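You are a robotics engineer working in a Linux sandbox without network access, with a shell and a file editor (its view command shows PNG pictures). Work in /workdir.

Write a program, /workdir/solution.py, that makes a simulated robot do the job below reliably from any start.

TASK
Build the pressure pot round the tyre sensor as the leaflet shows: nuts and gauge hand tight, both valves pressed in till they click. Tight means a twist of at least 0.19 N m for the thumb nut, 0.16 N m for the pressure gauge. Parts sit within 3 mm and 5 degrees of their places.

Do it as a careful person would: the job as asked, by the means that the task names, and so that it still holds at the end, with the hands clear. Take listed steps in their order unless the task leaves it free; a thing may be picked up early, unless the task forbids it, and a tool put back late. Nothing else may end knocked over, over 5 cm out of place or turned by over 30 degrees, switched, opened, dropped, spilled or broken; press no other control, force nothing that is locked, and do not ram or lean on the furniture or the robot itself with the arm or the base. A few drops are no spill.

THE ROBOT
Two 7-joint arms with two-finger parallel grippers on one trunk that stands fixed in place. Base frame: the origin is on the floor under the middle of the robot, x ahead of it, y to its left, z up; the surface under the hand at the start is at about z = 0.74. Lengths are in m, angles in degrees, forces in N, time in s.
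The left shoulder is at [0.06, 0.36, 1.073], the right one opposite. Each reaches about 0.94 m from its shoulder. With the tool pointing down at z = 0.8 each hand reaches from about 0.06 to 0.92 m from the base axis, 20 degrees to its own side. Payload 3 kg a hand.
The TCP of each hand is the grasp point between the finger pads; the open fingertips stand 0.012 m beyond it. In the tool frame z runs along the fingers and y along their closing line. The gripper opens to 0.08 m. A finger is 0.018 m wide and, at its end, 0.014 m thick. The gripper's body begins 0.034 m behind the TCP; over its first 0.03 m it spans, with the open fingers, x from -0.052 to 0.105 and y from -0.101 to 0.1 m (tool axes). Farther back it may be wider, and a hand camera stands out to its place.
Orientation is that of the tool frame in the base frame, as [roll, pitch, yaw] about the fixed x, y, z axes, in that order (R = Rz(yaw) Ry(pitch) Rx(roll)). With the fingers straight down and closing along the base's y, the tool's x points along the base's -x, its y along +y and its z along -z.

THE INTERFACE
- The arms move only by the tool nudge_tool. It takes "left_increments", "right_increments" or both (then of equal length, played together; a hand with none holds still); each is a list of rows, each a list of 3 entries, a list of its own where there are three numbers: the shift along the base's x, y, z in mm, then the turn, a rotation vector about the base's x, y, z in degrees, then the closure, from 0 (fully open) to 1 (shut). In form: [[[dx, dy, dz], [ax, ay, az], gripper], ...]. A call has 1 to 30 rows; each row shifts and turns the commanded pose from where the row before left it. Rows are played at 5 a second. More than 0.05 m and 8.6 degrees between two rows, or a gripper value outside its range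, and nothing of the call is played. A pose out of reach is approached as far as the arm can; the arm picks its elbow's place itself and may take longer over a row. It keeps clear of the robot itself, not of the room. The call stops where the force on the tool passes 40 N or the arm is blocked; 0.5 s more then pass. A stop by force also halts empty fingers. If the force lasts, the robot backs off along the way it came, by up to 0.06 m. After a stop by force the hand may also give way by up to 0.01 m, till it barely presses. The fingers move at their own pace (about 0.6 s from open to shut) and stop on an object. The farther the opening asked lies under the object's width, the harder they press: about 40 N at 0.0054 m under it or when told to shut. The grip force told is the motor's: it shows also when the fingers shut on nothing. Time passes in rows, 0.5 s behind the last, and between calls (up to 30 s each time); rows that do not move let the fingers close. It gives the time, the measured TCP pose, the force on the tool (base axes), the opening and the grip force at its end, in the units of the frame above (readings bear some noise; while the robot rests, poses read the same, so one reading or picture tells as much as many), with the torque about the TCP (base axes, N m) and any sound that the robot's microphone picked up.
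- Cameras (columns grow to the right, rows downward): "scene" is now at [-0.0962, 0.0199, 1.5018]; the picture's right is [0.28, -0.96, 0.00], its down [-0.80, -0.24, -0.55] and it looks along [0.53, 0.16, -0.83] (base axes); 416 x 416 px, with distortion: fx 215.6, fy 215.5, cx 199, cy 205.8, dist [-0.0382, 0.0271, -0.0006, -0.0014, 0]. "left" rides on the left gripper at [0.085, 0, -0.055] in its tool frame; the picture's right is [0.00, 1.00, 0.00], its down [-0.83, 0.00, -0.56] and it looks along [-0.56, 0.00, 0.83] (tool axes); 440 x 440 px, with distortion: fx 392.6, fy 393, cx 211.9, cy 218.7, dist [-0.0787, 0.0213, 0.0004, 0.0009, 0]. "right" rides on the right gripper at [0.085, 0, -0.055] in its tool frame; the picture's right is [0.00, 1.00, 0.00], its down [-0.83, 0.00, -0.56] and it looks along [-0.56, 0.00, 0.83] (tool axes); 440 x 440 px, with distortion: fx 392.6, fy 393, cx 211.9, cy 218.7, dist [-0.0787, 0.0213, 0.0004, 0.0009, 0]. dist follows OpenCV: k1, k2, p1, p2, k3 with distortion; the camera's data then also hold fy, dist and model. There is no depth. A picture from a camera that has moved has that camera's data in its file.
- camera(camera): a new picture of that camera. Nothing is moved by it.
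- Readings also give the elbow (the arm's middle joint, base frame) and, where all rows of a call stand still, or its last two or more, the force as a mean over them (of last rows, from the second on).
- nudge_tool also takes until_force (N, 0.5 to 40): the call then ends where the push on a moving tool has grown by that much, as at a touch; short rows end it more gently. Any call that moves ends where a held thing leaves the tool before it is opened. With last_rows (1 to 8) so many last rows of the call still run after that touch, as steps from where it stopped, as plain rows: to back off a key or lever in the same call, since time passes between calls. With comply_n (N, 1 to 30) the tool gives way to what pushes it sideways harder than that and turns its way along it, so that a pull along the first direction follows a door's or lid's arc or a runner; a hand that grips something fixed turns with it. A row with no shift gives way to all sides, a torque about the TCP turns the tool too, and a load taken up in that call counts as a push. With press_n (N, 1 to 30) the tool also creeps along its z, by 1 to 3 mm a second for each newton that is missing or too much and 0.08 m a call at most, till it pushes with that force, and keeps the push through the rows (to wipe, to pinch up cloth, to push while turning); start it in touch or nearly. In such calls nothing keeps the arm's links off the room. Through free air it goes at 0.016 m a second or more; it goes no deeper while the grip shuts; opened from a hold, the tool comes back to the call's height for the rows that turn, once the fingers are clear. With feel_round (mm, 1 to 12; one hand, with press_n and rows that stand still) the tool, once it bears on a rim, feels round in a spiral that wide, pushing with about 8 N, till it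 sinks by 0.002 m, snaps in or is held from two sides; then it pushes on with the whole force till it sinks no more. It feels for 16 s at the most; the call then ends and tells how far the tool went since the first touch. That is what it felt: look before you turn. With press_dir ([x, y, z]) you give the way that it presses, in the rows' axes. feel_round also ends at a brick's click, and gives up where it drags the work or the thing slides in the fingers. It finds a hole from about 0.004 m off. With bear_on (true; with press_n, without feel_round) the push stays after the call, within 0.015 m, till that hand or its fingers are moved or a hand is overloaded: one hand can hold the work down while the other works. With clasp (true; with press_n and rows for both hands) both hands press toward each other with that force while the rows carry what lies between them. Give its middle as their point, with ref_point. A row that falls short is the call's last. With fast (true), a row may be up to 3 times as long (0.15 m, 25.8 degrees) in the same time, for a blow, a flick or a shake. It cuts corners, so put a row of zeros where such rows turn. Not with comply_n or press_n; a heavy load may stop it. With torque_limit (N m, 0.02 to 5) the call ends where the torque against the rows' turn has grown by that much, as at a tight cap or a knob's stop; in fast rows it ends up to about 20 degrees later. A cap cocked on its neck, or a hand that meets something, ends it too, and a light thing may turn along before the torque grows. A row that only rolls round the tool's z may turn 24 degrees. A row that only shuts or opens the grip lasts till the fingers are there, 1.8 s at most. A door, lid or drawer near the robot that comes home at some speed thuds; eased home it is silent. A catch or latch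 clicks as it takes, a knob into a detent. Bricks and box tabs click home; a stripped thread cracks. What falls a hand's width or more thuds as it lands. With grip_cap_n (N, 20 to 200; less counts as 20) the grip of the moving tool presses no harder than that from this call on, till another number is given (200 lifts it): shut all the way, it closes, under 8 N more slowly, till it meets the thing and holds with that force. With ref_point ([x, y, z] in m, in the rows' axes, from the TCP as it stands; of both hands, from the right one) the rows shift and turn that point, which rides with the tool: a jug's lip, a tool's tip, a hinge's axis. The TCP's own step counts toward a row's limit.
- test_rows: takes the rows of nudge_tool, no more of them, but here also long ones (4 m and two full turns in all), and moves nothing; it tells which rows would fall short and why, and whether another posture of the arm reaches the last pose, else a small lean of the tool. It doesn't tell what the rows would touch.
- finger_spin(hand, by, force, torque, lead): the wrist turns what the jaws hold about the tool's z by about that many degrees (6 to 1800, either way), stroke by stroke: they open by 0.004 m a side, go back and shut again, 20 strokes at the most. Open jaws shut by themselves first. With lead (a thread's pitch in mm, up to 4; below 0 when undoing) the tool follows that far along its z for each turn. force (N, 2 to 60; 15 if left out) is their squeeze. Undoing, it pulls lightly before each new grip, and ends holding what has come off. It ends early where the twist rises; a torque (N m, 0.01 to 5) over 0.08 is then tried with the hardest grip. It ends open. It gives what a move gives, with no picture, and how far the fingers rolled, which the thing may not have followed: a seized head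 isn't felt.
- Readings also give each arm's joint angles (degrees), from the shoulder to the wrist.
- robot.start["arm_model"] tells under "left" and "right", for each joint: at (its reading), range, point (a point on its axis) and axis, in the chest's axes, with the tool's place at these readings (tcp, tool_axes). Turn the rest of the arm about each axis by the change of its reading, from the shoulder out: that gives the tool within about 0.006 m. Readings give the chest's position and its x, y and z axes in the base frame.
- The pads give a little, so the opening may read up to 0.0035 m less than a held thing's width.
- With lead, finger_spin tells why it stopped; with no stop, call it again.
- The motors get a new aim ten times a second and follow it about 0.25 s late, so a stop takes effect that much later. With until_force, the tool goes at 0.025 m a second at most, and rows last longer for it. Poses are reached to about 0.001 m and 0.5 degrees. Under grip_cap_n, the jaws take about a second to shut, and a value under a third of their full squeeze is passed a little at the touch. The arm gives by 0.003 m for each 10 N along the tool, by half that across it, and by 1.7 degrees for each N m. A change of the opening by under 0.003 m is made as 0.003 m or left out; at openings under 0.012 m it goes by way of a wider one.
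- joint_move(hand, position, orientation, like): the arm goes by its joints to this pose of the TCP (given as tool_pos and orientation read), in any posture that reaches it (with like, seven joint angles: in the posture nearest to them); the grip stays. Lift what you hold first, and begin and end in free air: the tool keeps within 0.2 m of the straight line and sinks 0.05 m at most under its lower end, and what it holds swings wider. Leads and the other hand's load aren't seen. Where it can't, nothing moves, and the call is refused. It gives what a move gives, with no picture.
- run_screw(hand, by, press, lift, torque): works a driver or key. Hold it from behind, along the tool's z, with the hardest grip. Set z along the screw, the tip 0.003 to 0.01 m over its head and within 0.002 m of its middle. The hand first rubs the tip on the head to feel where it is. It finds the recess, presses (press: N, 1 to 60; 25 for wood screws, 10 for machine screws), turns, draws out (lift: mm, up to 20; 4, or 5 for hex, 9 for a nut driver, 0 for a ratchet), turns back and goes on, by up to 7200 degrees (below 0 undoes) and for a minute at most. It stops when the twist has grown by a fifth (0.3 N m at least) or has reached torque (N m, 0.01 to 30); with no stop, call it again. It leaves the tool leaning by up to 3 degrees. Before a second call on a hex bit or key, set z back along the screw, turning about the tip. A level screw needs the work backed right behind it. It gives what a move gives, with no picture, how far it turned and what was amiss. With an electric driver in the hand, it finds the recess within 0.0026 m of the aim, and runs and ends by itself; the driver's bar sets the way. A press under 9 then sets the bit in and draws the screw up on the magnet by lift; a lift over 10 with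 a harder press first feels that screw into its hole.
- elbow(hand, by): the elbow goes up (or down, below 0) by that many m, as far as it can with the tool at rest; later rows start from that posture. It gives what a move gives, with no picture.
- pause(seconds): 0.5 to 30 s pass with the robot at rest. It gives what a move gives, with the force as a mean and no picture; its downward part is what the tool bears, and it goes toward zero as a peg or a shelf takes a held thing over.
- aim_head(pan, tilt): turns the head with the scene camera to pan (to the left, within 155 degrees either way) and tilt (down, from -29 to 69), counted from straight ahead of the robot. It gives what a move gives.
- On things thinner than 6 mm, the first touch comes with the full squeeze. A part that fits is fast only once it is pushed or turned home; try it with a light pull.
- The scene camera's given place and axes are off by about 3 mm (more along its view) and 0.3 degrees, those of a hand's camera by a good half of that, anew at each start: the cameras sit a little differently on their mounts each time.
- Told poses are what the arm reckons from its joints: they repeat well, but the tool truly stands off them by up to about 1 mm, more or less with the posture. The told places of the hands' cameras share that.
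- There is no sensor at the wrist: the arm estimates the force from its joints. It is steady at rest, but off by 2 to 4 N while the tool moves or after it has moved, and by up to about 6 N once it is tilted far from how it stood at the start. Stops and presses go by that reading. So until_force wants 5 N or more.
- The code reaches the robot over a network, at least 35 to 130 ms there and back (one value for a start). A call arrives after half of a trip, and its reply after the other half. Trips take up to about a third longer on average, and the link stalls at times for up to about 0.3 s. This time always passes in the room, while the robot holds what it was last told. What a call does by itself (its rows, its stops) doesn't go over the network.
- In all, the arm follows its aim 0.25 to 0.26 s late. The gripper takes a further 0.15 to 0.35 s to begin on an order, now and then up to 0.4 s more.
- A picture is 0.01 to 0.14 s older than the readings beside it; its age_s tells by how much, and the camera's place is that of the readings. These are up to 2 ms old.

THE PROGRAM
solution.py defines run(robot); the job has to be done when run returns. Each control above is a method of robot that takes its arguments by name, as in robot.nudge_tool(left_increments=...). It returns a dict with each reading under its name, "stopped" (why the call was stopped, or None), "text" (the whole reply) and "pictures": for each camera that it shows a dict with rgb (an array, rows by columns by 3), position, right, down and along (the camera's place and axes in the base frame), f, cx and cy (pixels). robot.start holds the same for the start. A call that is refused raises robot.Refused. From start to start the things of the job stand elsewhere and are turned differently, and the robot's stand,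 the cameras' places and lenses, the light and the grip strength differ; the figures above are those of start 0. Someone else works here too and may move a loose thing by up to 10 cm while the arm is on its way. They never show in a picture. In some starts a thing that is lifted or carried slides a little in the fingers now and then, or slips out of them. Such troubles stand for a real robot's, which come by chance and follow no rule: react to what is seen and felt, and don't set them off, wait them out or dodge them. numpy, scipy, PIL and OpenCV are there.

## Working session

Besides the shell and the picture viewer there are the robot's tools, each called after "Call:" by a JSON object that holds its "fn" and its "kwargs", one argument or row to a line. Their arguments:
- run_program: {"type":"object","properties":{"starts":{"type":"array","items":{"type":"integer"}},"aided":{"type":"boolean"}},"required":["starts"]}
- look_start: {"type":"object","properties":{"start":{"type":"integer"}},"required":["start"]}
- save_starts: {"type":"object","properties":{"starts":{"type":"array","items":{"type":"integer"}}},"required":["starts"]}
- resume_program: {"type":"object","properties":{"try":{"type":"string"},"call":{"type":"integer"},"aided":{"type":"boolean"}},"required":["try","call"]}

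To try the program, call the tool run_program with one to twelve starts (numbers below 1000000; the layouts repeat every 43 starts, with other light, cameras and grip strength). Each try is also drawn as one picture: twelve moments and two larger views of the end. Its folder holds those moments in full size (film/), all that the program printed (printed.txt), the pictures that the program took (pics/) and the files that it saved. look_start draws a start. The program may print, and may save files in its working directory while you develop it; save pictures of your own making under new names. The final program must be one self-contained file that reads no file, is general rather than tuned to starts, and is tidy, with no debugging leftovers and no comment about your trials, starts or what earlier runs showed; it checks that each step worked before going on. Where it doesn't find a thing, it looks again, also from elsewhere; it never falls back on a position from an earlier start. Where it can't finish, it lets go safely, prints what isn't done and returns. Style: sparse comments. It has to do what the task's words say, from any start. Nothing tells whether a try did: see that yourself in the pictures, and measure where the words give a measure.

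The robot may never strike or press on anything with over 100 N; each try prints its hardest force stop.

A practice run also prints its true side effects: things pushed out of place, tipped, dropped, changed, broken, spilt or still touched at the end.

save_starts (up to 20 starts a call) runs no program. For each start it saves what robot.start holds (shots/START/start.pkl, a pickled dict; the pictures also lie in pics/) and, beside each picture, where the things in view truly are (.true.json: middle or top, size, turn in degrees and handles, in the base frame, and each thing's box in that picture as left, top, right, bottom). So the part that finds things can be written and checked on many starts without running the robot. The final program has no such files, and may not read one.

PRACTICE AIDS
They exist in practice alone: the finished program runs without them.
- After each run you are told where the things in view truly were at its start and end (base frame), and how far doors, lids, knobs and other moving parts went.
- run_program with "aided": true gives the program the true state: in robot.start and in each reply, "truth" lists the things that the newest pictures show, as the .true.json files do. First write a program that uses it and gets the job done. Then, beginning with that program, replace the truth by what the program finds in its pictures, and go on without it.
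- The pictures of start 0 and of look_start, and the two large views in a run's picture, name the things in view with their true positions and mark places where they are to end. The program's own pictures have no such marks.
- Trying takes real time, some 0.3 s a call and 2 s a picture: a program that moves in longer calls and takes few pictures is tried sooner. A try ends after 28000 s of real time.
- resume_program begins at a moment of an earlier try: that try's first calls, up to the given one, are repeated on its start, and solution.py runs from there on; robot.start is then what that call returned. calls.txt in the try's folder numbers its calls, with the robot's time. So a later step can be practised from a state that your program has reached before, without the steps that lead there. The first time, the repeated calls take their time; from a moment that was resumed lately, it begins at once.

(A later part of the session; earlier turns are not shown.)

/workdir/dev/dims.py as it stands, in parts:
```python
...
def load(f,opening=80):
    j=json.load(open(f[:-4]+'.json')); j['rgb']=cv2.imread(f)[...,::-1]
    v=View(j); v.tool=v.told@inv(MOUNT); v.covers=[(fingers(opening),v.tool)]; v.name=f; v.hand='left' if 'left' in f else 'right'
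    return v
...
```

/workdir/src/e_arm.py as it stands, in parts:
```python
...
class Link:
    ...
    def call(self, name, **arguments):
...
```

```bash
cd /workdir; cat src/a_geom.py src/b_models.py
```

```text
import copy

import cv2
import numpy as np
from scipy import ndimage
from scipy.spatial.transform import Rotation

# Lengths are in mm, angles in degrees, poses are 4 x 4 matrices in the base frame.
X, Y, Z = np.eye(3)
TABLE_Z, BOARD_Z = 740.0, 751.0
DOWN = np.diag([-1.0, 1.0, -1.0])


def unit(v):
    v = np.asarray(v, float)
    return v / (np.linalg.norm(v, axis=-1, keepdims=True) + 1e-12)


def turn(axis, angle=1.0):
    return Rotation.from_rotvec(np.asarray(axis, float) * angle, degrees=True).as_matrix()


def rotvec(R):
    return Rotation.from_matrix(R).as_rotvec(degrees=True)


def pose(p=(0, 0, 0), R=np.eye(3)):
    T = np.eye(4)
    T[:3, :3], T[:3, 3] = R, p
    return T


def flat(x, y, z, yaw=0.0):
    return pose((x, y, z), turn(Z, yaw))


def inv(T):
    return pose(-T[:3, :3].T @ T[:3, 3], T[:3, :3].T)


def apply(T, P):
    return np.asarray(P, float) @ T[:3, :3].T + T[:3, 3]


def shifted(T, d):
    return pose(T[:3, 3] + d, T[:3, :3])


def yaw_of(v):
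    return float(np.degrees(np.arctan2(v[1], v[0])))


def heading(yaw):
    return np.array([np.cos(np.radians(yaw)), np.sin(np.radians(yaw)), 0.0])


def wrap(a, period=360.0):
    return (a + period / 2) % period - period / 2


def angle(a, b):
    return float(np.degrees(np.arccos(np.clip(unit(a) @ unit(b), -1, 1))))


def swing(a, b):
    """The smallest rotation that takes direction a to b."""
    axis = np.cross(unit(a), unit(b))
    if np.linalg.norm(axis) < 1e-9:
        axis = np.cross(a, X if abs(unit(a)[0]) < 0.9 else Y)
    return turn(unit(axis), angle(a, b))


def gap(a, b):
    return float(np.linalg.norm(np.asarray(a)[:2] - np.asarray(b)[:2]))


class Round:
    """A cylinder, bored or not, along the z of its own frame."""

    def __init__(self, r, z0, z1, bore=0.0, at=None, rims="tb", wall=True, holes="tb", glass=False, arcs=None):
        self.r, self.z0, self.z1, self.bore = r, z0, z1, bore
        self.at = np.eye(4) if at is None else at
        self.wall, self.glass, self.arcs = wall, glass, arcs
        ends = {"t": z1, "b": z0}
        self.circles = [(r, ends[e]) for e in rims] + [(bore, ends[e]) for e in holes if bore]

    def lines(self, eye, step):
        P, D = [np.zeros((0, 3))], [np.zeros((0, 3))]
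        for r, z in self.circles:
            a = np.linspace(0, 2 * np.pi, max(12, int(2 * np.pi * r / step)), endpoint=False)
            if self.arcs and r == self.r:
                a = a[self.arcs(np.degrees(a))]
            P.append(np.c_[r * np.cos(a), r * np.sin(a), np.full(len(a), z)])
            D.append(np.c_[-np.sin(a), np.cos(a), np.zeros(len(a))])
        far = np.hypot(eye[0], eye[1])
        if self.wall and far > self.r:
            n = max(1, int((self.z1 - self.z0) / step))
            z = self.z0 + (np.arange(n) + 0.5) * (self.z1 - self.z0) / n
            for side in (-1, 1):
                a = np.arctan2(eye[1], eye[0]) + side * np.arccos(self.r / far)
                P.append(np.c_[np.full(n, self.r * np.cos(a)), np.full(n, self.r * np.sin(a)), z])
                D.append(np.tile(Z, (n, 1)))
        return np.vstack(P), np.vstack(D)

    def hides(self, P, eye, margin):
        d = eye - P
        dz = np.where(abs(d[:, 2]) < 1e-6, 1e-6, d[:, 2])
        ta, tb = (self.z0 - margin - P[:, 2]) / dz, (self.z1 + margin - P[:, 2]) / dz
        lo, hi = np.maximum(np.minimum(ta, tb), 0), np.minimum(np.maximum(ta, tb), 1)
        p, d = P[:, :2], d[:, :2]
        near = np.clip(-(p * d).sum(1) / ((d * d).sum(1) + 1e-9), lo, np.maximum(lo, hi))
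        r_lo, r_hi, r_near = (np.linalg.norm(p + t[:, None] * d, axis=1) for t in (lo, hi, near))
        return (lo < hi) & (r_near < self.r + margin) & (np.maximum(r_lo, r_hi) > self.bore - margin)

    def distance(self, P):
        rho = np.hypot(P[..., 0], P[..., 1])
        dr = np.maximum(rho - self.r, self.bore - rho) if self.bore else rho - self.r
        dz = np.maximum(P[..., 2] - self.z1, self.z0 - P[..., 2])
        return np.hypot(np.maximum(dr, 0), np.maximum(dz, 0)) + np.minimum(np.maximum(dr, dz), 0)

    def shell(self, step):
        rings = [(self.r, z) for z in np.linspace(self.z0, self.z1, int((self.z1 - self.z0) / step) + 2)]
        rings += [(r, z) for r in np.arange(self.bore, self.r, step) for z in (self.z0, self.z1)]
        P = []
        for r, z in rings:
            a = np.linspace(0, 2 * np.pi, max(8, int(2 * np.pi * r / step)), endpoint=False)
            P.append(np.c_[r * np.cos(a), r * np.sin(a), np.full(len(a), z)])
        return np.vstack(P)


class Block:
    """A box whose upright edges may be rounded."""

    def __init__(self, xs, ys, zs, corner=0.0, at=None, rims="tb", glass=False):
        self.lo, self.hi = np.array([xs, ys, zs], float).T
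        self.at = np.eye(4) if at is None else at
        self.corner, self.rims, self.glass = corner, rims, glass

    def outline(self, step):
        c, (x0, y0, _), (x1, y1, _) = self.corner, self.lo, self.hi
        hubs = np.array([[x1 - c, y1 - c, 0], [x0 + c, y1 - c, 0], [x0 + c, y0 + c, 0], [x1 - c, y0 + c, 0]])
        P, D = [], []
        for k in range(4):
            n = int(c * np.pi / 2 / step)
            for a in 90 * k + (np.arange(n) + 0.5) * 90 / max(n, 1):
                P.append([hubs[k] + c * heading(a)])
                D.append([heading(a + 90)])
            side = hubs[(k + 1) % 4] - hubs[k]
            n = int(np.linalg.norm(side) / step)
            P.append(hubs[k] + c * heading(90 * k + 90) + np.outer((np.arange(n) + 0.5) / max(n, 1), side))
            D.append(np.tile(unit(side), (n, 1)))
        return np.vstack(P), np.vstack(D)

    def lines(self, eye, step):
        if not self.rims:
            return np.zeros((0, 3)), np.zeros((0, 3))
        P, D = self.outline(step)
        ends = {"t": self.hi[2], "b": self.lo[2]}
        return np.vstack([P + ends[e] * Z for e in self.rims]), np.vstack([D] * len(self.rims))

    def hides(self, P, eye, margin):
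        if self.corner:
            t = np.linspace(0, 1, 25) ** 2 * np.linalg.norm(self.hi - self.lo)
            return (self.distance(P[:, None] + unit(eye - P)[:, None] * t[:, None]) < margin).any(1)
        d = np.where(abs(eye - P) < 1e-6, 1e-6, eye - P)
        ta, tb = (self.lo - margin - P) / d, (self.hi + margin - P) / d
        return np.maximum(np.minimum(ta, tb).max(1), 0) < np.minimum(np.maximum(ta, tb).min(1), 1)

    def distance(self, P):
        q = abs(P - (self.lo + self.hi) / 2) - (self.hi - self.lo) / 2
        a, b = q[..., 0] + self.corner, q[..., 1] + self.corner
        dr = np.hypot(np.maximum(a, 0), np.maximum(b, 0)) + np.minimum(np.maximum(a, b), 0) - self.corner
        return np.hypot(np.maximum(dr, 0), np.maximum(q[..., 2], 0)) + np.minimum(np.maximum(dr, q[..., 2]), 0)

    def shell(self, step):
        axes = [np.linspace(a, b, max(2, int(np.ceil((b - a) / step)) + 1)) for a, b in zip(self.lo, self.hi)]
        P = np.stack(np.meshgrid(*axes, indexing="ij"), -1).reshape(-1, 3)
        return P[((P == self.lo) | (P == self.hi)).any(1)]


class Wire:
    """Edges to be seen, with no body."""

    glass = True

    def __init__(self, points):
        self.points, self.at = np.array(points, float), np.eye(4)

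    def lines(self, eye, step):
        P, D = [], []
        for a, b in zip(self.points, self.points[1:]):
            n = max(1, int(np.linalg.norm(b - a) / step))
            P.append(a + np.outer((np.arange(n) + 0.5) / n, b - a))
            D.append(np.tile(unit(b - a), (n, 1)))
        return np.vstack(P), np.vstack(D)


def hidden(P, eye, bodies, margin):
    """Which points the (shape, pose) pairs hide from the eye."""
    out = np.zeros(len(P), bool)
    for shape, T in bodies:
        for piece in shape:
            if not piece.glass:
                back = inv(T @ piece.at)
                out |= piece.hides(apply(back, P), apply(back, eye), margin)
    return out


def distance(P, bodies):
    out = np.full(np.shape(P)[:-1], 1e4)
    for shape, T in bodies:
        for piece in shape:
            out = np.minimum(out, piece.distance(apply(inv(T @ piece.at), P)))
    return out


def shell(shape, step):
    return np.vstack([apply(piece.at, piece.shell(step)) for piece in shape])
ROD_RADIUS, ROD_TOP, PLATE_TOP, DISC_TOP, SOCKET_TOP = 61.5, 103.0, 13.0, 23.3, 27.1
SEAL_HEIGHT, TUBE_HEIGHT, LID_PLATE, LID_TOP, WASHER_HEIGHT = 4.0, 54.0, 8.0, 28.0, 3.0
LID_LEVEL = PLATE_TOP + 2 * SEAL_HEIGHT + TUBE_HEIGHT
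RODS = [ROD_RADIUS * heading(a) for a in (0, 120, 240)]
SOCKETS = {"safety valve": np.array([-78.5, -55.4, SOCKET_TOP]), "filler valve": np.array([-78.5, 55.4, SOCKET_TOP])}
STEM = pose((14.5, 0, 8), turn(Y, 69.7))

SHAPES = {
    "base": [Block((-97.2, 77.8), (-80, 80), (0, PLATE_TOP)),
             Round(47.8, PLATE_TOP, DISC_TOP - 2, wall=False), Round(45.8, DISC_TOP - 2, DISC_TOP, rims="t", wall=False),
             Round(10.9, PLATE_TOP, SOCKET_TOP, 3.7, pose(SOCKETS["safety valve"] * [1, 1, 0]), holes="t"),
             Round(10.9, PLATE_TOP, SOCKET_TOP, 6.2, pose(SOCKETS["filler valve"] * [1, 1, 0]), holes="t"),
             *[Round(3, PLATE_TOP, ROD_TOP, at=pose(p), rims="t") for p in RODS]],
    "safety valve": [Round(3.4, 0, 11.5, rims="b"), Round(7.85, 11.5, 29.6, rims="b"), Round(9.85, 29.6, 37.7)],
    "filler valve": [Round(4.8, 0, 11.7, rims="b"), Round(8.8, 11.7, 27.6), Round(6, 27.6, 29.5, rims="", wall=False),
                     Round(3.6, 29.5, 47.7, rims="t")],
    "sensor": [Block((-14.6, 14.6), (-32.9, 32.9), (0, 12.8), 8), Block((-8.1, 8.1), (3.8, 25.9), (12.8, 12.81), rims="t"),
               Round(6.7, 3, 20, at=STEM, rims="t"), Round(4.4, 20, 31, at=STEM, rims="", wall=False),
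               Round(3.7, 31, 37.5, at=STEM)],
    "seal": [Round(56.5, 0, SEAL_HEIGHT, 48.4)],
    "tube": [Round(54.5, 0, TUBE_HEIGHT, 48.4, glass=True)],
    "lid": [Round(57.4, 0, LID_PLATE, arcs=lambda a: abs(wrap(a, 120)) > 11.5), Round(16, LID_PLATE, LID_TOP, 6.4, holes="t"),
            *[Round(12.1, 0, LID_PLATE, 3.6, flat(*p, yaw_of(p)), arcs=lambda a: abs(wrap(a)) < 112) for p in RODS]],
    "washer": [Round(8.8, 0, WASHER_HEIGHT, 3.8)],
    "nut": [Round(7.4, 0, 5, 3.1, rims="b"), Round(12.6, 5, 14.7, 3.1)],
    "gauge": [Round(5, 0, 19, rims="b"), Round(25, 19, 35.5), Round(25.4, 35.5, 40.6, rims="t"),
              Round(22.5, 40.6, 40.61, rims="t", wall=False)],
}

# The board's frame lies on its top face, x away from the robot.
PEGS = [np.array([-35.0, y, 8.0]) for y in (-150, -205, -260)]
HOLDERS = [Round(12.2, 0, 14.3, 4.3, flat(-75, -330, 0), holes="t"), Round(13.6, 0, 14.3, 5.6, flat(0, -330, 0), holes="t"),
           Round(13.6, 0, 14.3, 5.6, flat(95, -330, 0), holes="t")]
RAILS = [Block((x - 60, x + 60), (y + s - 2.5, y + s + 2.5), (0, 8), rims="t")
         for x, y in ((85, 330), (-65, 330), (80, -190)) for s in (-30, 30)]
BOARD = [Block((-165, 165), (-400, 400), (TABLE_Z - BOARD_Z, 0), rims="t"), *HOLDERS, *RAILS,
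         *[Round(5.5, 0, 8, at=pose(p * [1, 1, 0]), rims="", wall=False) for p in PEGS]]
# The leaflet's frame lies on the table at the middle of its front foot.
LEAFLET = [Block((0, 60), (-210, 210), (0, 282), at=pose(R=turn(Y, 20)))]

MOUNT = pose((85, 0, -54.45), np.array([Y, -unit([0.8266, 0, 0.5628]), unit([-0.5628, 0, 0.8266])]).T)
PAD_OUTLINE = np.array([
    [9.81, 8.74, -2.06], [9.82, 8.52, 9.22], [9.68, -1.95, 9.11], [1.66, 0.23, 13.06], [1.49, 0.29, 11.02],
    [-3.29, 0.22, 13.18], [-8.02, 0.21, 11.98], [-10.3, 0.5, 7.39], [-6.39, 0.48, 2.37], [-9.46, 0.25, 1.98],
    [-6.73, -0.85, -5.9], [-7.22, 7.55, -5.82]])
TIP = 12.0
PALM = [Block((-23, 23), (-103, 103), (-66, -34)), Block((-31, 31), (-103, 103), (-120, -66)),
        Block((-53, -23), (-19, 19), (-80, -41)),
        Block((-20, 20), (-18, 18), (-26, 1), at=MOUNT @ pose(R=turn(Z, 90))),
        Block((23, 80), (-7, 7), (-100, -70)), Round(47, -260, -107)]


def fingers(opening):
    half = opening / 2
    return [Block((-w, w), sorted((s * (half + a), s * (half + b))), zs)
            for s in (-1, 1) for w, a, b, zs in ((9, 0, 14.5, (-6, TIP)), (10, 7, 21, (-16, -6)), (11, 11, 27, (-34, -16)))]


def pad_outlines(opening):
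    return [Wire((PAD_OUTLINE + Y * opening / 2) * [1, s, 1]) for s in (-1, 1)]
```

```bash
cd /workdir; cat src/c_vision.py src/e_arm.py
```

```text
class View:
    """A picture with its camera; a hand's view also knows where the tool and the fingers were."""

    def __init__(self, picture, opening=None, mount=None):
        u, _, vt = np.linalg.svd(np.array([picture["right"], picture["down"], picture["along"]], float).T)
        self.told = pose(1000 * np.array(picture["position"], float), u @ vt)
        self.camera = self.told
        self.focal = np.array([picture["f"], picture.get("fy", picture["f"])], float)
        self.centre = np.array([picture["cx"], picture["cy"]], float)
        self.dist = np.array(picture.get("dist", np.zeros(5)), float)
        self.rgb = np.asarray(picture["rgb"], np.float32)
        self.size = np.array(self.rgb.shape[1::-1])
        self.opening, self.covers = opening, []
        if opening is not None:
            self.tool = self.told @ inv(MOUNT)
            self.camera = self.tool @ mount
            self.covers = [(fingers(opening), self.tool)]
        r, g, b = cv2.split(cv2.GaussianBlur(self.rgb, (0, 0), 0.7) / np.median(self.rgb, axis=(0, 1)).clip(1)
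                            * np.median(self.rgb[..., 1]))
        tones = cv2.merge([(r + g + b) / 3, 1.5 * (r - g), 1.5 * (b - g)])
        self.slopes = [cv2.Scharr(tones, cv2.CV_32F, k, 1 - k) / 32 for k in (1, 0)]
        self.light = cv2.GaussianBlur(tones[..., 0], (0, 0), 2)
        self.grain = float(np.median(np.linalg.norm(self.slopes[0], axis=-1)))

    @property
    def eye(self):
        return self.camera[:3, 3]

    def project(self, P):
        q = (np.asarray(P, float) - self.eye) @ self.camera[:3, :3]
        depth = np.maximum(q[..., 2], 1.0)
        x, y = np.clip(q[..., 0] / depth, -2, 2), np.clip(q[..., 1] / depth, -2, 2)
        k1, k2, p1, p2, k3 = self.dist
        r = x * x + y * y
        return self.centre + self.focal * np.stack(
            [x * k + 2 * p1 * x * y + p2 * (r + 2 * x * x), y * k + p1 * (r + 2 * y * y) + 2 * p2 * x * y], -1)

    def rays(self, uv):
        K = np.array([[self.focal[0], 0, self.centre[0]], [0, self.focal[1], self.centre[1]], [0, 0, 1]])
        xy = cv2.undistortPoints(np.asarray(uv, float).reshape(-1, 1, 2), K, self.dist)[:, 0]
        return unit(np.c_[xy, np.ones(len(xy))] @ self.camera[:3, :3].T)

    def on_level(self, uv, z):
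        d = self.rays(uv)
        return self.eye + d * ((z - self.eye[2]) / np.minimum(d[:, 2], -1e-3))[:, None]

    def inside(self, uv, margin=3):
        return ((uv > margin) & (uv < self.size - 1 - margin)).all(-1)

    def edge_strength(self, uv, normal):
        """Contrast across the given normals at these pixels, against the picture's grain."""
        u, v = (np.ascontiguousarray(uv[..., k], np.float32) for k in (0, 1))
        gx, gy = (cv2.remap(s, u, v, cv2.INTER_CUBIC) for s in self.slopes)
        nx, ny = normal[..., 0, None], normal[..., 1, None]
        across = np.linalg.norm(gx * nx + gy * ny, axis=-1)
        along = np.linalg.norm(gy * nx - gx * ny, axis=-1)
        return np.maximum(across - 0.7 * along, 0)


class Trace:
    """The visible edges of a posed shape in one view, and the picture's edges along their normals."""

    def __init__(self, view, shape, T, reach, covers=(), spacing=3.0):
        step = spacing * np.linalg.norm(T[:3, 3] - view.eye) / view.focal[0]
        P, D = [], []
        for piece in shape:
            at = T @ piece.at
            p, d = piece.lines(apply(inv(at), view.eye), step)
            P.append(apply(at, p))
            D.append(d @ at[:3, :3].T)
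        P, D = np.vstack(P), np.vstack(D)
        keep = view.inside(view.project(P))
        P, D = P[keep], D[keep]
        keep = ~(hidden(P, view.eye, [(shape, T), *covers], -0.15) | hidden(P, view.eye, view.covers, 0.7))
        P, D = P[keep], D[keep]
        uv = view.project(P)
        jac = np.stack([(view.project(P + 0.1 * e) - uv) / 0.1 for e in (X, Y, Z)], -1)
        tangent = unit(np.einsum("nij,nj->ni", jac, D))
        self.view, self.P, self.uv = view, P, uv
        self.normal = np.c_[-tangent[:, 1], tangent[:, 0]]
        self.pull = np.einsum("ni,nij->nj", self.normal, jac)
        self.light = view.light[uv[:, 1].astype(int), uv[:, 0].astype(int)]
        self.offsets = np.arange(-reach, reach + 0.1, 0.5)
        if not len(P):
            self.profile = np.zeros((0, len(self.offsets)))
            return
        at = uv[:, None] + self.normal[:, None] * self.offsets[:, None]
        normal = np.broadcast_to(self.normal[:, None], at.shape)
        self.profile = sum(view.edge_strength(at + k * tangent[:, None], normal) for k in (-1, 0, 1)) / 3

    def peaks(self):
        e = self.profile
        left, mid, right = e[:, :-2], e[:, 1:-1], e[:, 2:]
        top = (mid >= left) & (mid > right)
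        place = self.offsets[1:-1] + 0.25 * np.clip((left - right) / np.minimum(left - 2 * mid + right, -1e-9), -1, 1)
        soft = 2 * self.view.grain + 0.015 * self.light[:, None]
        return place, top * mid ** 2 / (mid ** 2 + soft ** 2)

    def match(self, shift, width):
        """For each edge point, the likely offset of its edge in the picture and how sure that is."""
        place, weight = self.peaks()
        w = weight * np.exp(-0.5 * ((place - shift[:, None]) / width) ** 2)
        total = w.sum(1)
        return (w * place).sum(1) / (total + 1e-9), total / (total + 0.25)

    def support(self):
        place, weight = self.peaks()
        return (weight * np.exp(-0.5 * (place / 0.8) ** 2)).max(1, initial=0)

    def about(self, centre):
        return np.c_[self.pull, np.radians(np.cross(self.P - centre, self.pull))]


def moved(T, x):
    return pose(T[:3, 3] + x[:3], turn(x[3:]) @ T[:3, :3])


def fit(views, shape, T, spread, widths=(3.0, 1.5, 0.8), covers=(), spacing=3.0):
    """Pull a shape onto the edges in the views. spread: how far each shift and turn may be off."""
    prior = np.diag(1 / np.square(np.asarray(spread, float) + 1e-4))
    start = T
    for width in widths:
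        traces = [Trace(v, shape, T, 2.5 * width + 2, covers, spacing) for v in views]
        jac = [t.about(T[:3, 3]) for t in traces]
        off = np.r_[T[:3, 3] - start[:3, 3], rotvec(T[:3, :3] @ start[:3, :3].T)]
        x = np.zeros(6)
        for _ in range(4):
            H, g = prior.copy(), -prior @ off
            for t, J in zip(traces, jac):
                target, sure = t.match(J @ x, width)
                Jw = J.T * sure / (2 * width) ** 2
                H += Jw @ J
                g += Jw @ target
            x = np.linalg.solve(H, g)
        T = moved(T, x)
    return T, support(views, shape, T, covers, spacing)


def support(views, shape, T, covers=(), spacing=3.0):
    """The share of the shape's visible edges that the views bear out."""
    s = np.concatenate([Trace(v, shape, T, 3, covers, spacing).support() for v in views])
    return float(s.sum() / (len(s) + 3))


def find_mount(view):
    """Where the camera really sits on its hand, from the outline of the open finger pads."""
    bare = copy.copy(view)
    bare.camera, bare.covers = MOUNT, []
    T, share = max((fit([bare], pad_outlines(view.opening), pose(depth * MOUNT[:3, 2]), [2, 2, 2, 0.1, 0.1, 0.1],
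                        (8, 5, 3, 1.5, 0.8, 0.8), spacing=2) for depth in (0, -4, 4)), key=lambda found: found[1])
    return inv(T) @ MOUNT, share
class Trouble(Exception):
    """A step did not go as it should."""


class Chain:
    """The kinematics of one arm, for many postures at once."""

    def __init__(self, model, chest):
        self.at = np.array(model["at"], float)
        self.low, self.high = np.array(model["range"], float).T
        self.points = apply(chest, 1000 * np.array(model["point"]))
        self.axes = unit(np.array(model["axis"]) @ chest[:3, :3].T)
        self.tool = chest @ pose(1000 * np.array(model["tcp"]), np.array(model["tool_axes"]).T)

    def forward(self, q):
        R, p = np.tile(np.eye(3), (len(q), 1, 1)), np.zeros((len(q), 3))
        points, axes = [], []
        for k in range(7):
            points.append(R @ self.points[k] + p)
            axes.append(R @ self.axes[k])
            R = R @ turn(np.outer(q[:, k] - self.at[k], self.axes[k]))
            p = points[-1] - R @ self.points[k]
        return R @ self.tool[:3, :3], R @ self.tool[:3, 3] + p, np.stack(points, 1), np.stack(axes, 1)

    def solve(self, poses, seed, rounds):
        """Joint angles for the poses with the last joint left unbounded, and how far each falls short."""
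        q = np.array(np.broadcast_to(seed, (len(poses), 7)), float)
        for _ in range(rounds + 1):
            R, p, points, axes = self.forward(q)
            error = np.c_[(poses[:, :3, 3] - p) / 300, np.radians(rotvec(poses[:, :3, :3] @ R.transpose(0, 2, 1)))]
            J = np.concatenate([np.cross(axes, p[:, None] - points) / 300, axes], 2)
            step = (J @ np.linalg.solve(J.transpose(0, 2, 1) @ J + 2e-3 * np.eye(6), error[..., None]))[..., 0]
            q += np.degrees(step * np.minimum(1, 0.3 / (abs(step).max(1, keepdims=True) + 1e-9)))
            q[:, :6] = np.clip(q[:, :6], self.low[:6], self.high[:6])
        return q, 300 * np.linalg.norm(error, axis=1)

    def postures(self, poses):
        """Joint angles near the rest posture, whatever the roll about the tool."""
        upright = np.array([pose(T[:3, 3], swing(self.tool[:3, 2], T[:3, 2]) @ self.tool[:3, :3]) for T in poses])
        keys, first, back = np.unique(upright.round(2).reshape(-1, 16), axis=0, return_index=True, return_inverse=True)
        q, short = self.solve(upright[first], self.at, 30)
        q, short = q[back.ravel()], short[back.ravel()]
        R, _, _, axes = self.forward(q)
        middle = (self.low[6] + self.high[6]) / 2
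        q[:, 6] = middle + wrap(q[:, 6] + (rotvec(poses[:, :3, :3] @ R.transpose(0, 2, 1)) * axes[:, 6]).sum(1) - middle)
        return q, short

    def strain(self, q, short):
        """Nought for an easy posture, growing towards the joints' limits and the stretched arm."""
        room = np.minimum(q - self.low, self.high - q)
        cost = (np.clip(1 - room / 35, 0, None) ** 2).sum(1) * 4 + np.clip((60 - q[:, 3]) / 20, 0, None) ** 2
        return np.where((short < 1) & (room.min(1) > 4) & (q[:, 3] > 33), cost, np.inf)


def between(A, B, stride=40.0, twist=None):
    """Poses from A to B, one a row, rolling by the given twist about the tool."""
    lean = rotvec(swing(A[:3, 2], B[:3, 2]))
    if twist is None:
        twist = yaw_of((turn(lean) @ A[:3, :3]).T @ B[:3, 0])
    shift = B[:3, 3] - A[:3, 3]
    n = int(max(np.linalg.norm(shift) / stride, np.hypot(np.linalg.norm(lean), twist) / 8.2)) + 1
    return [pose(A[:3, 3] + k / n * shift, turn(lean, k / n) @ A[:3, :3] @ turn(Z, twist * k / n)) for k in range(1, n + 1)]


def ahead(T, d):
    return shifted(T, d * T[:3, 2])


class Link:
    """The robot and its latest readings."""

    def __init__(self, robot):
        self.robot, self.state = robot, robot.start

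    def call(self, name, **arguments):
        try:
            reply = getattr(self.robot, name)(**arguments)
        except self.robot.Refused as refusal:
            raise Trouble(f"{name} was refused: {refusal}") from None
        if "time_s" in reply:
            self.state = reply
        return reply


class Arm:
    def __init__(self, link, name):
        self.link, self.name = link, name
        self.side = 1 if name == "left" else -1
        state = link.state
        chest = pose(1000 * np.array(state["chest position"]), np.array(state["chest axes"]).T)
        self.chain = Chain(state["arm_model"][name], chest)
        self.aim, self.closure, self.mount = self.tool, 0.0, MOUNT
        self.held, self.hold = None, None

    def reading(self, what):
        return np.array(self.link.state[f"{self.name}_{what}"], float)

    @property
    def tool(self):
        return pose(1000 * self.reading("tool_pos"), Rotation.from_euler("xyz", self.reading("orientation"), degrees=True).as_matrix())

    @property
    def opening(self):
        return 1000 * float(self.reading("grip_width"))

    def rows(self, poses):
        return [[(B[:3, 3] - A[:3, 3]).tolist(), rotvec(B[:3, :3] @ A[:3, :3].T).tolist(), self.closure]
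                for A, B in zip([self.aim, *poses], poses)]

    def play(self, poses, **options):
        for k in range(0, len(poses), 30):
            chunk = poses[k:k + 30]
            reply = self.link.call("nudge_tool", **{self.name + "_increments": self.rows(chunk)}, **options)
            astray = np.linalg.norm(self.tool[:3, 3] - chunk[-1][:3, 3]) > 4
            self.aim = self.tool if reply["stopped"] or astray or "press_n" in options else chunk[-1]
            if reply["stopped"]:
                break
        return reply

    def follow(self, poses):
        reply = self.play(poses)
        miss = inv(poses[-1]) @ self.tool
        if reply["stopped"] or np.linalg.norm(miss[:3, 3]) > 5 or np.linalg.norm(rotvec(miss[:3, :3])) > 3:
            raise Trouble(f"the {self.name} hand did not get there: {reply['stopped']}")

    def line(self, T, stride=20.0):
        self.follow(between(self.aim, T, stride))

    def trim(self, T, within=0.35, tries=4):
        """Take out what the arm's friction leaves between the tool and the pose."""
        for _ in range(tries):
            now = self.tool
            error = T[:3, 3] - now[:3, 3]
            if np.linalg.norm(error) < within:
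                break
            self.play([pose(self.aim[:3, 3] + 0.7 * error, T[:3, :3])])

    def touch(self, direction, length, force=6.0, stride=2.0):
        """Move until something pushes back; tells whether it did."""
        return bool(self.play(between(self.aim, shifted(self.aim, length * direction), stride), until_force=force)["stopped"])

    def grip(self, opening, **options):
        self.closure = float(np.clip(1 - opening / 80, 0, 1))
        return self.play([self.aim], **options)

    def picture(self):
        return View(self.link.call("camera", camera=self.name)["pictures"][self.name], self.opening, self.mount)

    def reaches(self, poses):
        """Whether the joints can follow these poses from where they are."""
        q = self.reading("joint angles")[None]
        for T in poses[1::2] + poses[-1:]:
            q, short = self.chain.solve(T[None], q, 4)
            if short[0] > 6 or not self.chain.low[6] + 2 < q[0, 6] < self.chain.high[6] - 2:
                return False
        return True
```

```bash
cd /workdir; cat src/f_plan.py dev/x_collect.py dev/build.py dev/fake.py dev/lay.py
```

```text
class Thing:
    def __init__(self, kind, T):
        self.kind, self.T, self.shape = kind, T, SHAPES[kind]
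        self.fitted = False

    @property
    def body(self):
        return self.shape, self.T

    @property
    def centre(self):
        return apply(self.T, MIDDLES[self.kind])


MIDDLES = {kind: Z * (shell(shape, 5)[:, 2].max() / 2 if kind != "base" else DISC_TOP) for kind, shape in SHAPES.items()}


class World:
    """What is known to stand on the table."""

    def __init__(self):
        self.board, self.leaflet, self.things = None, None, []

    def bodies(self, skip=()):
        fixed = [(shape, T) for shape, T in ((BOARD, self.board), (LEAFLET, self.leaflet)) if T is not None]
        return fixed + [thing.body for thing in self.things if thing not in skip]

    def ground(self, p):
        x, y, _ = apply(inv(self.board), p)
        return BOARD_Z if abs(x) < 165 and abs(y) < 400 else TABLE_Z

    def clearance(self, shape, poses, skip=(), enough=30.0):
        """For each pose, how far the shape keeps from everything."""
        poses = np.asarray(poses)
        own = shell(shape, 14)
        points = own @ poses[:, :3, :3].transpose(0, 2, 1) + poses[:, None, :3, 3]
        out = np.minimum(points[..., 2].min(1) - TABLE_Z, enough)
        broad = [(BOARD[:1], self.board), (LEAFLET, self.leaflet)]
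        out = np.minimum(out, distance(points, [body for body in broad if body[1] is not None]).min(1))
        small = [thing.body for thing in self.things if thing not in skip]
        if self.board is not None:
            small.append((BOARD[1:], self.board))
        if not small:
            return out
        cloud = np.vstack([apply(T, cached_shell(pieces)) for pieces, T in small])
        cloud = cloud[cloud[:, 2] > points[..., 2].min() - enough]
        low, high = own.min(0) - enough, own.max(0) + enough
        for k, T in enumerate(poses):
            if out[k] > 0:
                near = apply(inv(T), cloud[cloud[:, 2] > points[k, :, 2].min() - enough])
                near = near[((near > low) & (near < high)).all(1)]
                out[k] = min(out[k], distance(near, [(shape, np.eye(4))]).min(initial=enough))
        return out


SHELLS = {}


def cached_shell(pieces):
    for piece in pieces:
        if piece not in SHELLS:
            SHELLS[piece] = shell([piece], 5)
    return np.vstack([SHELLS[piece] for piece in pieces])


def placed(shape, T):
    """The shape as it lies in a frame where its pose is T."""
    pieces = [copy.copy(piece) for piece in shape]
    for piece in pieces:
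        piece.at = T @ piece.at
    return pieces


def crowding(room, least, ample):
    return np.where(room < least, np.inf, 4 * np.clip((ample - room) / (ample - least), 0, None) ** 2)


class Mover:
    """Takes the hands from place to place, clear of the world and of each other."""

    def __init__(self, robot):
        self.link = Link(robot)
        self.arms = [Arm(self.link, name) for name in ("right", "left")]
        self.world = World()

    def other(self, arm):
        return self.arms[arm is self.arms[0]]

    def strain(self, arm, poses):
        q, short = arm.chain.postures(poses)
        points = arm.chain.forward(q)[2]
        forearm = points[:, 4, None] + np.linspace(0, 0.6, 4)[:, None] * (points[:, 3] - points[:, 4])[:, None]
        room = np.minimum(distance(forearm, self.world.bodies()), forearm[..., 2] - TABLE_Z).min(1)
        return np.where(room > 85, arm.chain.strain(q, short), np.inf)

    def rate(self, arm, poses, opening, skip=(), back=45.0, snug=0.5):
        """The cost of bringing the hand to each pose along its fingers; infinite where it cannot."""
        poses = np.array(poses)
        stands = [poses] + [np.array([ahead(T, -d) for T in poses]) for d in (back / 3, back) if back]
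        cost = self.strain(arm, poses)
        if back:
            cost = np.maximum(cost, self.strain(arm, stands[-1]))
        for shape, least, ample in ((PALM, 2.5, 16), (fingers(opening), snug, snug + 3)):
            live = np.flatnonzero(np.isfinite(cost))
            if len(live):
                room = np.min([self.world.clearance(shape, stand[live], skip, ample) for stand in stands], 0)
                cost[live] += crowding(room, least, ample)
        return cost

    def outline(self, arm):
        return PALM + fingers(arm.opening) + (placed(arm.held.shape, arm.hold) if arm.held else [])

    def routes(self, arm, goal):
        start = arm.aim
        twist = yaw_of((swing(start[:3, 2], goal[:3, 2]) @ start[:3, :3]).T @ goal[:3, 0])
        for height in (0, 860, 900, 950, 1010, 1080):
            if 0 < height < min(start[2, 3], goal[2, 3]) + 10:
                continue
            up, over = (shifted(T, Z * max(0, height - T[2, 3])) for T in (start, goal))
            for roll in (twist, twist - np.copysign(360, twist)):
                yield ((between(start, up, 30) if height > start[2, 3] else []) + between(up, over, twist=roll)
                       + (between(over, goal, 25) if height > goal[2, 3] else []))

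    def travel(self, arm, goal, alone=True):
        if alone:
            self.park(self.other(arm))
        shape, skip = self.outline(arm), [arm.held]
        ends = self.world.clearance(shape, [arm.aim, goal], skip)
        for route in self.routes(arm, goal):
            along = np.array([T[:3, 3] for T in route])
            need = np.minimum.reduce([np.full(len(route), 20.0)] + [
                end - 1 + 0.15 * np.linalg.norm(along - T[:3, 3], axis=1) for end, T in zip(ends, (arm.aim, goal))])
            if (self.world.clearance(shape, route, skip) >= need).all() and arm.reaches(route):
                return arm.follow(route)
        self.swing_over(arm, goal)

    def swing_over(self, arm, goal):
        """Reach the goal by way of the joints, high above the table."""
        rest = np.array([430, 200 * arm.side, 1080])
        arm.line(shifted(arm.aim, Z * np.clip(960 - arm.aim[2, 3], 0, None)))
        arm.line(pose(rest, arm.aim[:3, :3]), 40)
        over = pose(rest, goal[:3, :3])
        like = arm.chain.postures(over[None])[0][0]
        self.link.call("joint_move", hand=arm.name, position=(rest / 1000).tolist(), like=like.tolist(),
                       orientation=Rotation.from_matrix(over[:3, :3]).as_euler("xyz", degrees=True).tolist())
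        arm.aim = arm.tool
        arm.line(shifted(goal, Z * np.clip(960 - goal[2, 3], 0, None)), 40)
        arm.line(goal)

    def park(self, arm):
        rest = pose((360, 440 * arm.side, 1080), DOWN)
        if np.linalg.norm(arm.aim[:3, 3] - rest[:3, 3]) > 20:
            self.travel(arm, rest, alone=False)

    def viewpoints(self, arm, target, reach, unlike=(), skip=()):
        """Tool poses that centre the target in the picture, and their costs."""
        poses = []
        for yaw in range(-180, 180, 30):
            for pitch in (34, 22, 10, -5):
                R = turn(Z, yaw) @ turn(Y, pitch) @ DOWN
                poses.append(pose(target - R @ (MOUNT[:3, 3] + reach * MOUNT[:3, 2]), R))
        poses = np.array(poses)
        cost = self.strain(arm, poses)
        live = np.flatnonzero(np.isfinite(cost))
        if len(live):
            cost[live] += crowding(self.world.clearance(self.outline(arm), poses[live], [arm.held]), 15, 30)
        others = self.world.bodies([*skip, arm.held])
        for k in np.flatnonzero(np.isfinite(cost)):
            sight = poses[k, :3, :3] @ MOUNT[:3, 2]
            cost[k] += angle(sight, -Z) / 20 + np.linalg.norm(rotvec(poses[k, :3, :3] @ arm.aim[:3, :3].T)) / 90
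            cost[k] += sum(max(0, 38 - angle(sight, target - view.eye)) / 3 for view in unlike)
            cost[k] += 6 * hidden(target + np.array([[8, 0, 5], [-8, 0, 5], [0, 8, 5], [0, -8, 5]]), target - reach * sight, others, 0).mean()
        return poses, cost

    def look(self, target, reach, arm=None, unlike=(), skip=()):
        """Take a picture of the place with the hand that is best suited."""
        options = []
        for hand in [arm] if arm else [a for a in self.arms if not a.held]:
            for farther, penalty in ((0, 0), (70, 2.5)):
                poses, cost = self.viewpoints(hand, target, reach + farther, unlike, skip)
                away = np.linalg.norm(hand.aim[:2, 3] - target[:2]) / 250 - hand.side * target[1] / 300
                options.append((cost.min() + penalty + away, hand, poses[cost.argmin()]))
                if cost.min() < 4:
                    break
        cost, hand, goal = min(options, key=lambda option: option[0])
        if not np.isfinite(cost):
            raise Trouble("there is no way to look at that place")
        self.travel(hand, goal)
        view = hand.picture()
        view.arm = hand
        return view
import json,time
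def run(robot):
    m=Mover(robot); log=[]
    T=robot.start['truth']; T=T['things'] if isinstance(T,dict) else T
    for a in m.arms: m.park(a)
    m.link.call('aim_head',pan=8,tilt=50)
    T=m.link.call('camera',camera='scene')['truth']; T=T['things'] if isinstance(T,dict) else T
    json.dump(T,open('truth.json','w'))
    P=lambda t:np.array(t['centre'])*1000
    b=[t for t in T if 'board' in t['name']][0]; m.world.board=B=flat(*P(b)[:2],BOARD_Z,b['yaw']+90)
    m.world.leaflet=B@flat(170,0,-11)
    kinds={'pot base':'base','sealed tyre sensor':'sensor','rubber seal':'seal','pot tube':'tube','pot lid':'lid','thumb nut':'nut','pressure gauge':'gauge','filler valve':'filler valve','safety valve':'safety valve'}
    for t in T:
        if t['name']=='pot base': m.world.things.append(Thing('base',flat(*(P(t)+10*heading(t['yaw']+90))[:2],BOARD_Z,t['yaw']+90)))
        if t['name'] in('pot tube','pressure gauge'): m.world.things.append(Thing(kinds[t['name']],flat(*P(t)[:2],BOARD_Z)))
    def shot(tag,p,d,**k):
        try:
            v=m.look(p,d,**k); log.append([tag,v.arm.name,v.told[:3,3].tolist(),v.arm.tool.tolist(),v.arm.reading('joint angles').tolist(),v.arm.chain.postures(v.arm.aim[None])[0][0].tolist(),v.opening]); return v
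        except Trouble as e: print(tag,e)
    R,L=m.arms
    for k,(x,y) in enumerate([(-90,-370),(70,-370),(70,-140),(-90,-140),(-90,90),(70,90),(70,310),(-90,310)]):
        shot('survey',apply(B,[x,y,0]),330,arm=R if k<4 else L)
    for t in sorted([t for t in T if t['name'] in kinds],key=lambda t:-t['centre'][1]):
        k=kinds[t['name']]; p=P(t); d={'base':250,'seal':200,'tube':220,'lid':200,'sensor':170,'gauge':170}.get(k,150)
        if k=='base': p[2]=775
        v=shot(k,p,d,skip=[x for x in m.world.things if x.kind==k])
        if v and k!='seal': shot(k,p,d,arm=v.arm,unlike=[v],skip=[x for x in m.world.things if x.kind==k])
    json.dump(log,open('log.json','w'))
import sys,glob
parts=[open(f).read().strip('\n') for f in sorted(glob.glob('/workdir/src/*.py'))]
skip=[a[1:] for a in sys.argv[1:] if a.startswith('-')]
parts=[open(f).read().strip('\n') for f in sorted(glob.glob('/workdir/src/*.py')) if not any(f.split('/')[-1].startswith(k) for k in skip)]
parts+=[open('/workdir/dev/'+a).read().strip('\n') for a in sys.argv[1:] if not a.startswith('-')]
open('/workdir/solution.py','w').write('\n\n\n'.join(parts)+'\n')
"a crude stand-in robot for dry runs of the motion code"
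import pickle,json,numpy as np,time,sys
sys.path.insert(0,'/workdir'); import solution as S
class Fake:
    class Refused(Exception): pass
    def __init__(s,k):
        s.start=pickle.load(open(f'/workdir/shots/{k}/start.pkl','rb')); s.truth=json.load(open(f'/workdir/shots/{k}/pics/000_scene.true.json'))['things']; s.start['truth']=s.truth
        s.st={a:b for a,b in s.start.items()}; l=S.Link(s); s.arms={h:S.Arm(l,h) for h in('left','right')}; s.rows=0
    def nudge_tool(s,**k):
        s.st=dict(s.st)
        for h,a in s.arms.items():
            q=np.array(s.st[h+'_joint angles'])[None]
            for d,w,g in k.get(h+'_increments',[]):
                assert np.linalg.norm(d)<=50 and np.linalg.norm(w)<=8.6
                a.aim=S.moved(a.aim,np.r_[d,w]); q,sh=a.chain.solve(a.aim[None],q,4); s.st[h+'_grip_width']=0.08*(1-g); s.rows+=1
            s.st[h+'_joint angles']=q[0].tolist(); s.st[h+'_tool_pos']=(a.aim[:3,3]/1000).tolist(); s.st[h+'_orientation']=S.Rotation.from_matrix(a.aim[:3,:3]).as_euler('xyz',degrees=True).tolist()
        return s.st
    def joint_move(s,hand,position,orientation,like):
        print('joint_move'); s.arms[hand].aim=S.pose(np.array(position)*1000,S.Rotation.from_euler('xyz',orientation,degrees=True).as_matrix()); s.st[hand+'_joint angles']=like; return s.nudge_tool()
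    def aim_head(s,**k): return s.st
    def camera(s,camera):
        p=dict(s.start['pictures'][camera])
        if camera!='scene':
            C=s.arms[camera].aim@S.MOUNT; p.update(position=C[:3,3]/1000,right=C[:3,0],down=C[:3,1],along=C[:3,2])
        return {'pictures':{camera:p},'truth':s.truth}
if __name__=='__main__':
    for k in sys.argv[1:]:
        t=time.time(); f=Fake(int(k)); S.run(f); print(k,f.rows,time.time()-t)
import json,numpy as np,pickle,glob,collections
def things(s):
    out=[]
    for c in ('scene','left','right'):
        for x in json.load(open(f'/workdir/shots/{s}/pics/000_{c}.true.json'))['things']:
            if not any(y['name']==x['name'] and y['centre']==x['centre'] for y in out): out.append(x)
    return out
if __name__=='__main__':
    D=collections.defaultdict(list)
    for s in range(43):
        t=things(s)
        b=[x for x in t if x['name']=='beige parts board']
        if not b: print(s,'no board',[x['name'] for x in t]); continue
        b=b[0]
        a=np.radians(b['yaw']+90); R=np.array([[np.cos(a),-np.sin(a)],[np.sin(a),np.cos(a)]])
        if s>34: print(s,b['centre'],b['yaw'])
        for x in t:
            p=R.T@(np.array(x['centre'][:2])-b['centre'][:2])
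            D[x['name']].append((s,round(p[0]*1000),round(p[1]*1000),round(x['centre'][2]*1000),round(x['yaw']-b['yaw']),x['tilt'],x['centre'][:2]))
    for k,v in D.items():
        print(k,len(v))
        if k in('thumb nut','filler valve','safety valve','sealed tyre sensor'):
            print('  ',' '.join(f"{a[0]}:({a[1]},{a[2]},{a[3]};{a[4]},{a[5]})" for a in v))
        else:
            A=np.array([a[1:6] for a in v]); print('  ',A.min(0),A.max(0), A[:6].tolist())
        A=np.array([a[6] for a in v]); print('   world',A.min(0),A.max(0))
```

Call:
{"fn": "run_program", "kwargs": {
  "starts": [3,38],
  "aided": true
}}

```text
start 3: the program crashed; ended at 6 s after 4 calls; force stops 0; side effects: none; picture: runs/011_start3/film.png
truly, at the start (base frame, m): pot base middle [0.615, 0.188, 0.804], turned 85.0 degrees; sealed tyre sensor middle [0.493, 0.359, 0.764], turned -77.0 degrees; rubber seal middle [0.7, 0.507, 0.761], turned -90.0 degrees; pot tube middle [0.694, 0.362, 0.778], turned -90.0 degrees; rubber seal middle [0.55, 0.508, 0.761], turned -90.0 degrees; pot lid middle [0.699, -0.013, 0.773], turned -90.0 degrees; thick washer middle [0.576, 0.028, 0.76], turned -90.0 degrees; thick washer middle [0.576, -0.027, 0.76], turned -90.0 degrees; thick washer middle [0.576, -0.082, 0.76], turned -90.0 degrees; thumb nut middle [0.434, 0.058, 0.752], turned 90.0 degrees; thumb nut middle [0.746, 0.098, 0.758], turned 137.0 degrees; thumb nut middle [0.594, -0.191, 0.758], turned -89.0 degrees; pressure gauge middle [0.705, -0.153, 0.776], turned -90.0 degrees; filler valve middle [0.455, -0.162, 0.76], turned -10.0 degrees; safety valve middle [0.572, -0.292, 0.749], turned 157.0 degrees; beige parts board middle [0.613, 0.178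, 0.753], turned -90.0 degrees
truly, at the end (base frame, m): pot base middle [0.615, 0.188, 0.804], turned 85.0 degrees; sealed tyre sensor middle [0.493, 0.359, 0.764], turned -77.0 degrees; rubber seal middle [0.7, 0.507, 0.761], turned -90.0 degrees; pot tube middle [0.694, 0.362, 0.778], turned -90.0 degrees; rubber seal middle [0.55, 0.508, 0.761], turned -90.0 degrees; pot lid middle [0.699, -0.013, 0.773], turned -90.0 degrees; thumb nut middle [0.434, 0.058, 0.752], turned 90.0 degrees; thumb nut middle [0.746, 0.098, 0.758], turned 137.0 degrees; thumb nut middle [0.594, -0.191, 0.758], turned -89.0 degrees; pressure gauge middle [0.705, -0.153, 0.776], turned -90.0 degrees; filler valve middle [0.455, -0.162, 0.76], turned -10.0 degrees; safety valve middle [0.572, -0.292, 0.749], turned 157.0 degrees
Traceback (most recent call last):
  File "solution.py", line 797, in run
    b=[t for t in T if 'board' in t['name']][0]; m.world.board=B=flat(*P(b)[:2],BOARD_Z,b['yaw']+90)
      ~~~~~~~~~~~~~~~~~~~~~~~~~~~~~~~~~~~~~~^^^
IndexError: list index out of range

start 38: the program crashed; ended at 6 s after 4 calls; force stops 0; side effects: none; picture: runs/011_start38/film.png
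truly, at the start (base frame, m): pot base middle [0.706, 0.04, 0.804], turned -90.0 degrees; sealed tyre sensor middle [0.551, 0.207, 0.765], turned -108.0 degrees; rubber seal middle [0.8, 0.37, 0.761], turned -90.0 degrees; pot tube middle [0.795, 0.225, 0.778], turned -90.0 degrees; rubber seal middle [0.65, 0.37, 0.761], turned -90.0 degrees; pot lid middle [0.803, -0.15, 0.773], turned -90.0 degrees; thick washer middle [0.68, -0.11, 0.76], turned -90.0 degrees; thick washer middle [0.68, -0.165, 0.76], turned -90.0 degrees; thick washer middle [0.68, -0.22, 0.76], turned -90.0 degrees; thumb nut middle [0.872, 0.105, 0.758], turned 21.0 degrees; thumb nut middle [0.553, -0.131, 0.758], turned 114.0 degrees; thumb nut middle [0.664, -0.357, 0.758], turned -123.0 degrees; pressure gauge middle [0.81, -0.29, 0.776], turned -90.0 degrees; filler valve middle [0.603, -0.081, 0.76], turned -37.0 degrees; safety valve middle [0.56, -0.184, 0.76], turned 130.0 degrees; beige parts board middle [0.715, 0.04, 0.753], turned -90.0 degrees
truly, at the end (base frame, m): pot base middle [0.706, 0.04, 0.804], turned -90.0 degrees; sealed tyre sensor middle [0.551, 0.207, 0.765], turned -108.0 degrees; rubber seal middle [0.8, 0.37, 0.761], turned -90.0 degrees; pot tube middle [0.795, 0.225, 0.778], turned -90.0 degrees; rubber seal middle [0.65, 0.37, 0.761], turned -90.0 degrees; pot lid middle [0.803, -0.15, 0.773], turned -90.0 degrees; thick washer middle [0.68, -0.11, 0.76], turned -90.0 degrees; thick washer middle [0.68, -0.165, 0.76], turned -90.0 degrees; thick washer middle [0.68, -0.22, 0.76], turned -90.0 degrees; thumb nut middle [0.872, 0.105, 0.758], turned 21.0 degrees; thumb nut middle [0.553, -0.131, 0.758], turned 114.0 degrees; thumb nut middle [0.664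, -0.357, 0.758], turned -123.0 degrees; pressure gauge middle [0.81, -0.29, 0.776], turned -90.0 degrees; filler valve middle [0.603, -0.081, 0.76], turned -37.0 degrees; safety valve middle [0.56, -0.184, 0.76], turned 130.0 degrees
Traceback (most recent call last):
  File "solution.py", line 797, in run
    b=[t for t in T if 'board' in t['name']][0]; m.world.board=B=flat(*P(b)[:2],BOARD_Z,b['yaw']+90)
      ~~~~~~~~~~~~~~~~~~~~~~~~~~~~~~~~~~~~~~^^^
IndexError: list index out of range
```

```bash
cd /workdir; python3 - <<'E'
s=open('dev/x_collect.py').read()
s=s.replace("""    T=m.link.call('camera',camera='scene')['truth']; T=T['things'] if isinstance(T,dict) else T
""","""    T2=m.link.call('camera',camera='scene')['truth']; T2=T2['things'] if isinstance(T2,dict) else T2
    T=T+[t for t in T2 if not any(u['name']==t['name'] and np.linalg.norm(np.array(u['centre'])-t['centre'])<.005 for u in T)]
""")
open('dev/x_collect.py','w').write(s)
E
python3 dev/build.py x_collect.py; cd /tmp && python3 /workdir/dev/fake.py 3 | tail -3; ls /workdir/runs/011_start3 /workdir/runs/011_start3/pics; python3 - <<'E'
import sys; sys.path.insert(0,'/workdir/dev')
from lay import things
import json
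for s in range(43):
    t=json.load(open(f'/workdir/shots/{s}/pics/000_scene.true.json'))['things']
    if not any('board' in x['name'] for x in t): print(s,'no board')
E
```

```text
3 275 4.429034471511841
/workdir/runs/011_start3:
calls.txt
film
film.png
pics
printed.txt
solution.py
truth.json

/workdir/runs/011_start3/pics:
000_left.json
000_left.png
000_right.json
000_right.png
000_scene.json
000_scene.png
005_scene.json
005_scene.png
35 no board
```

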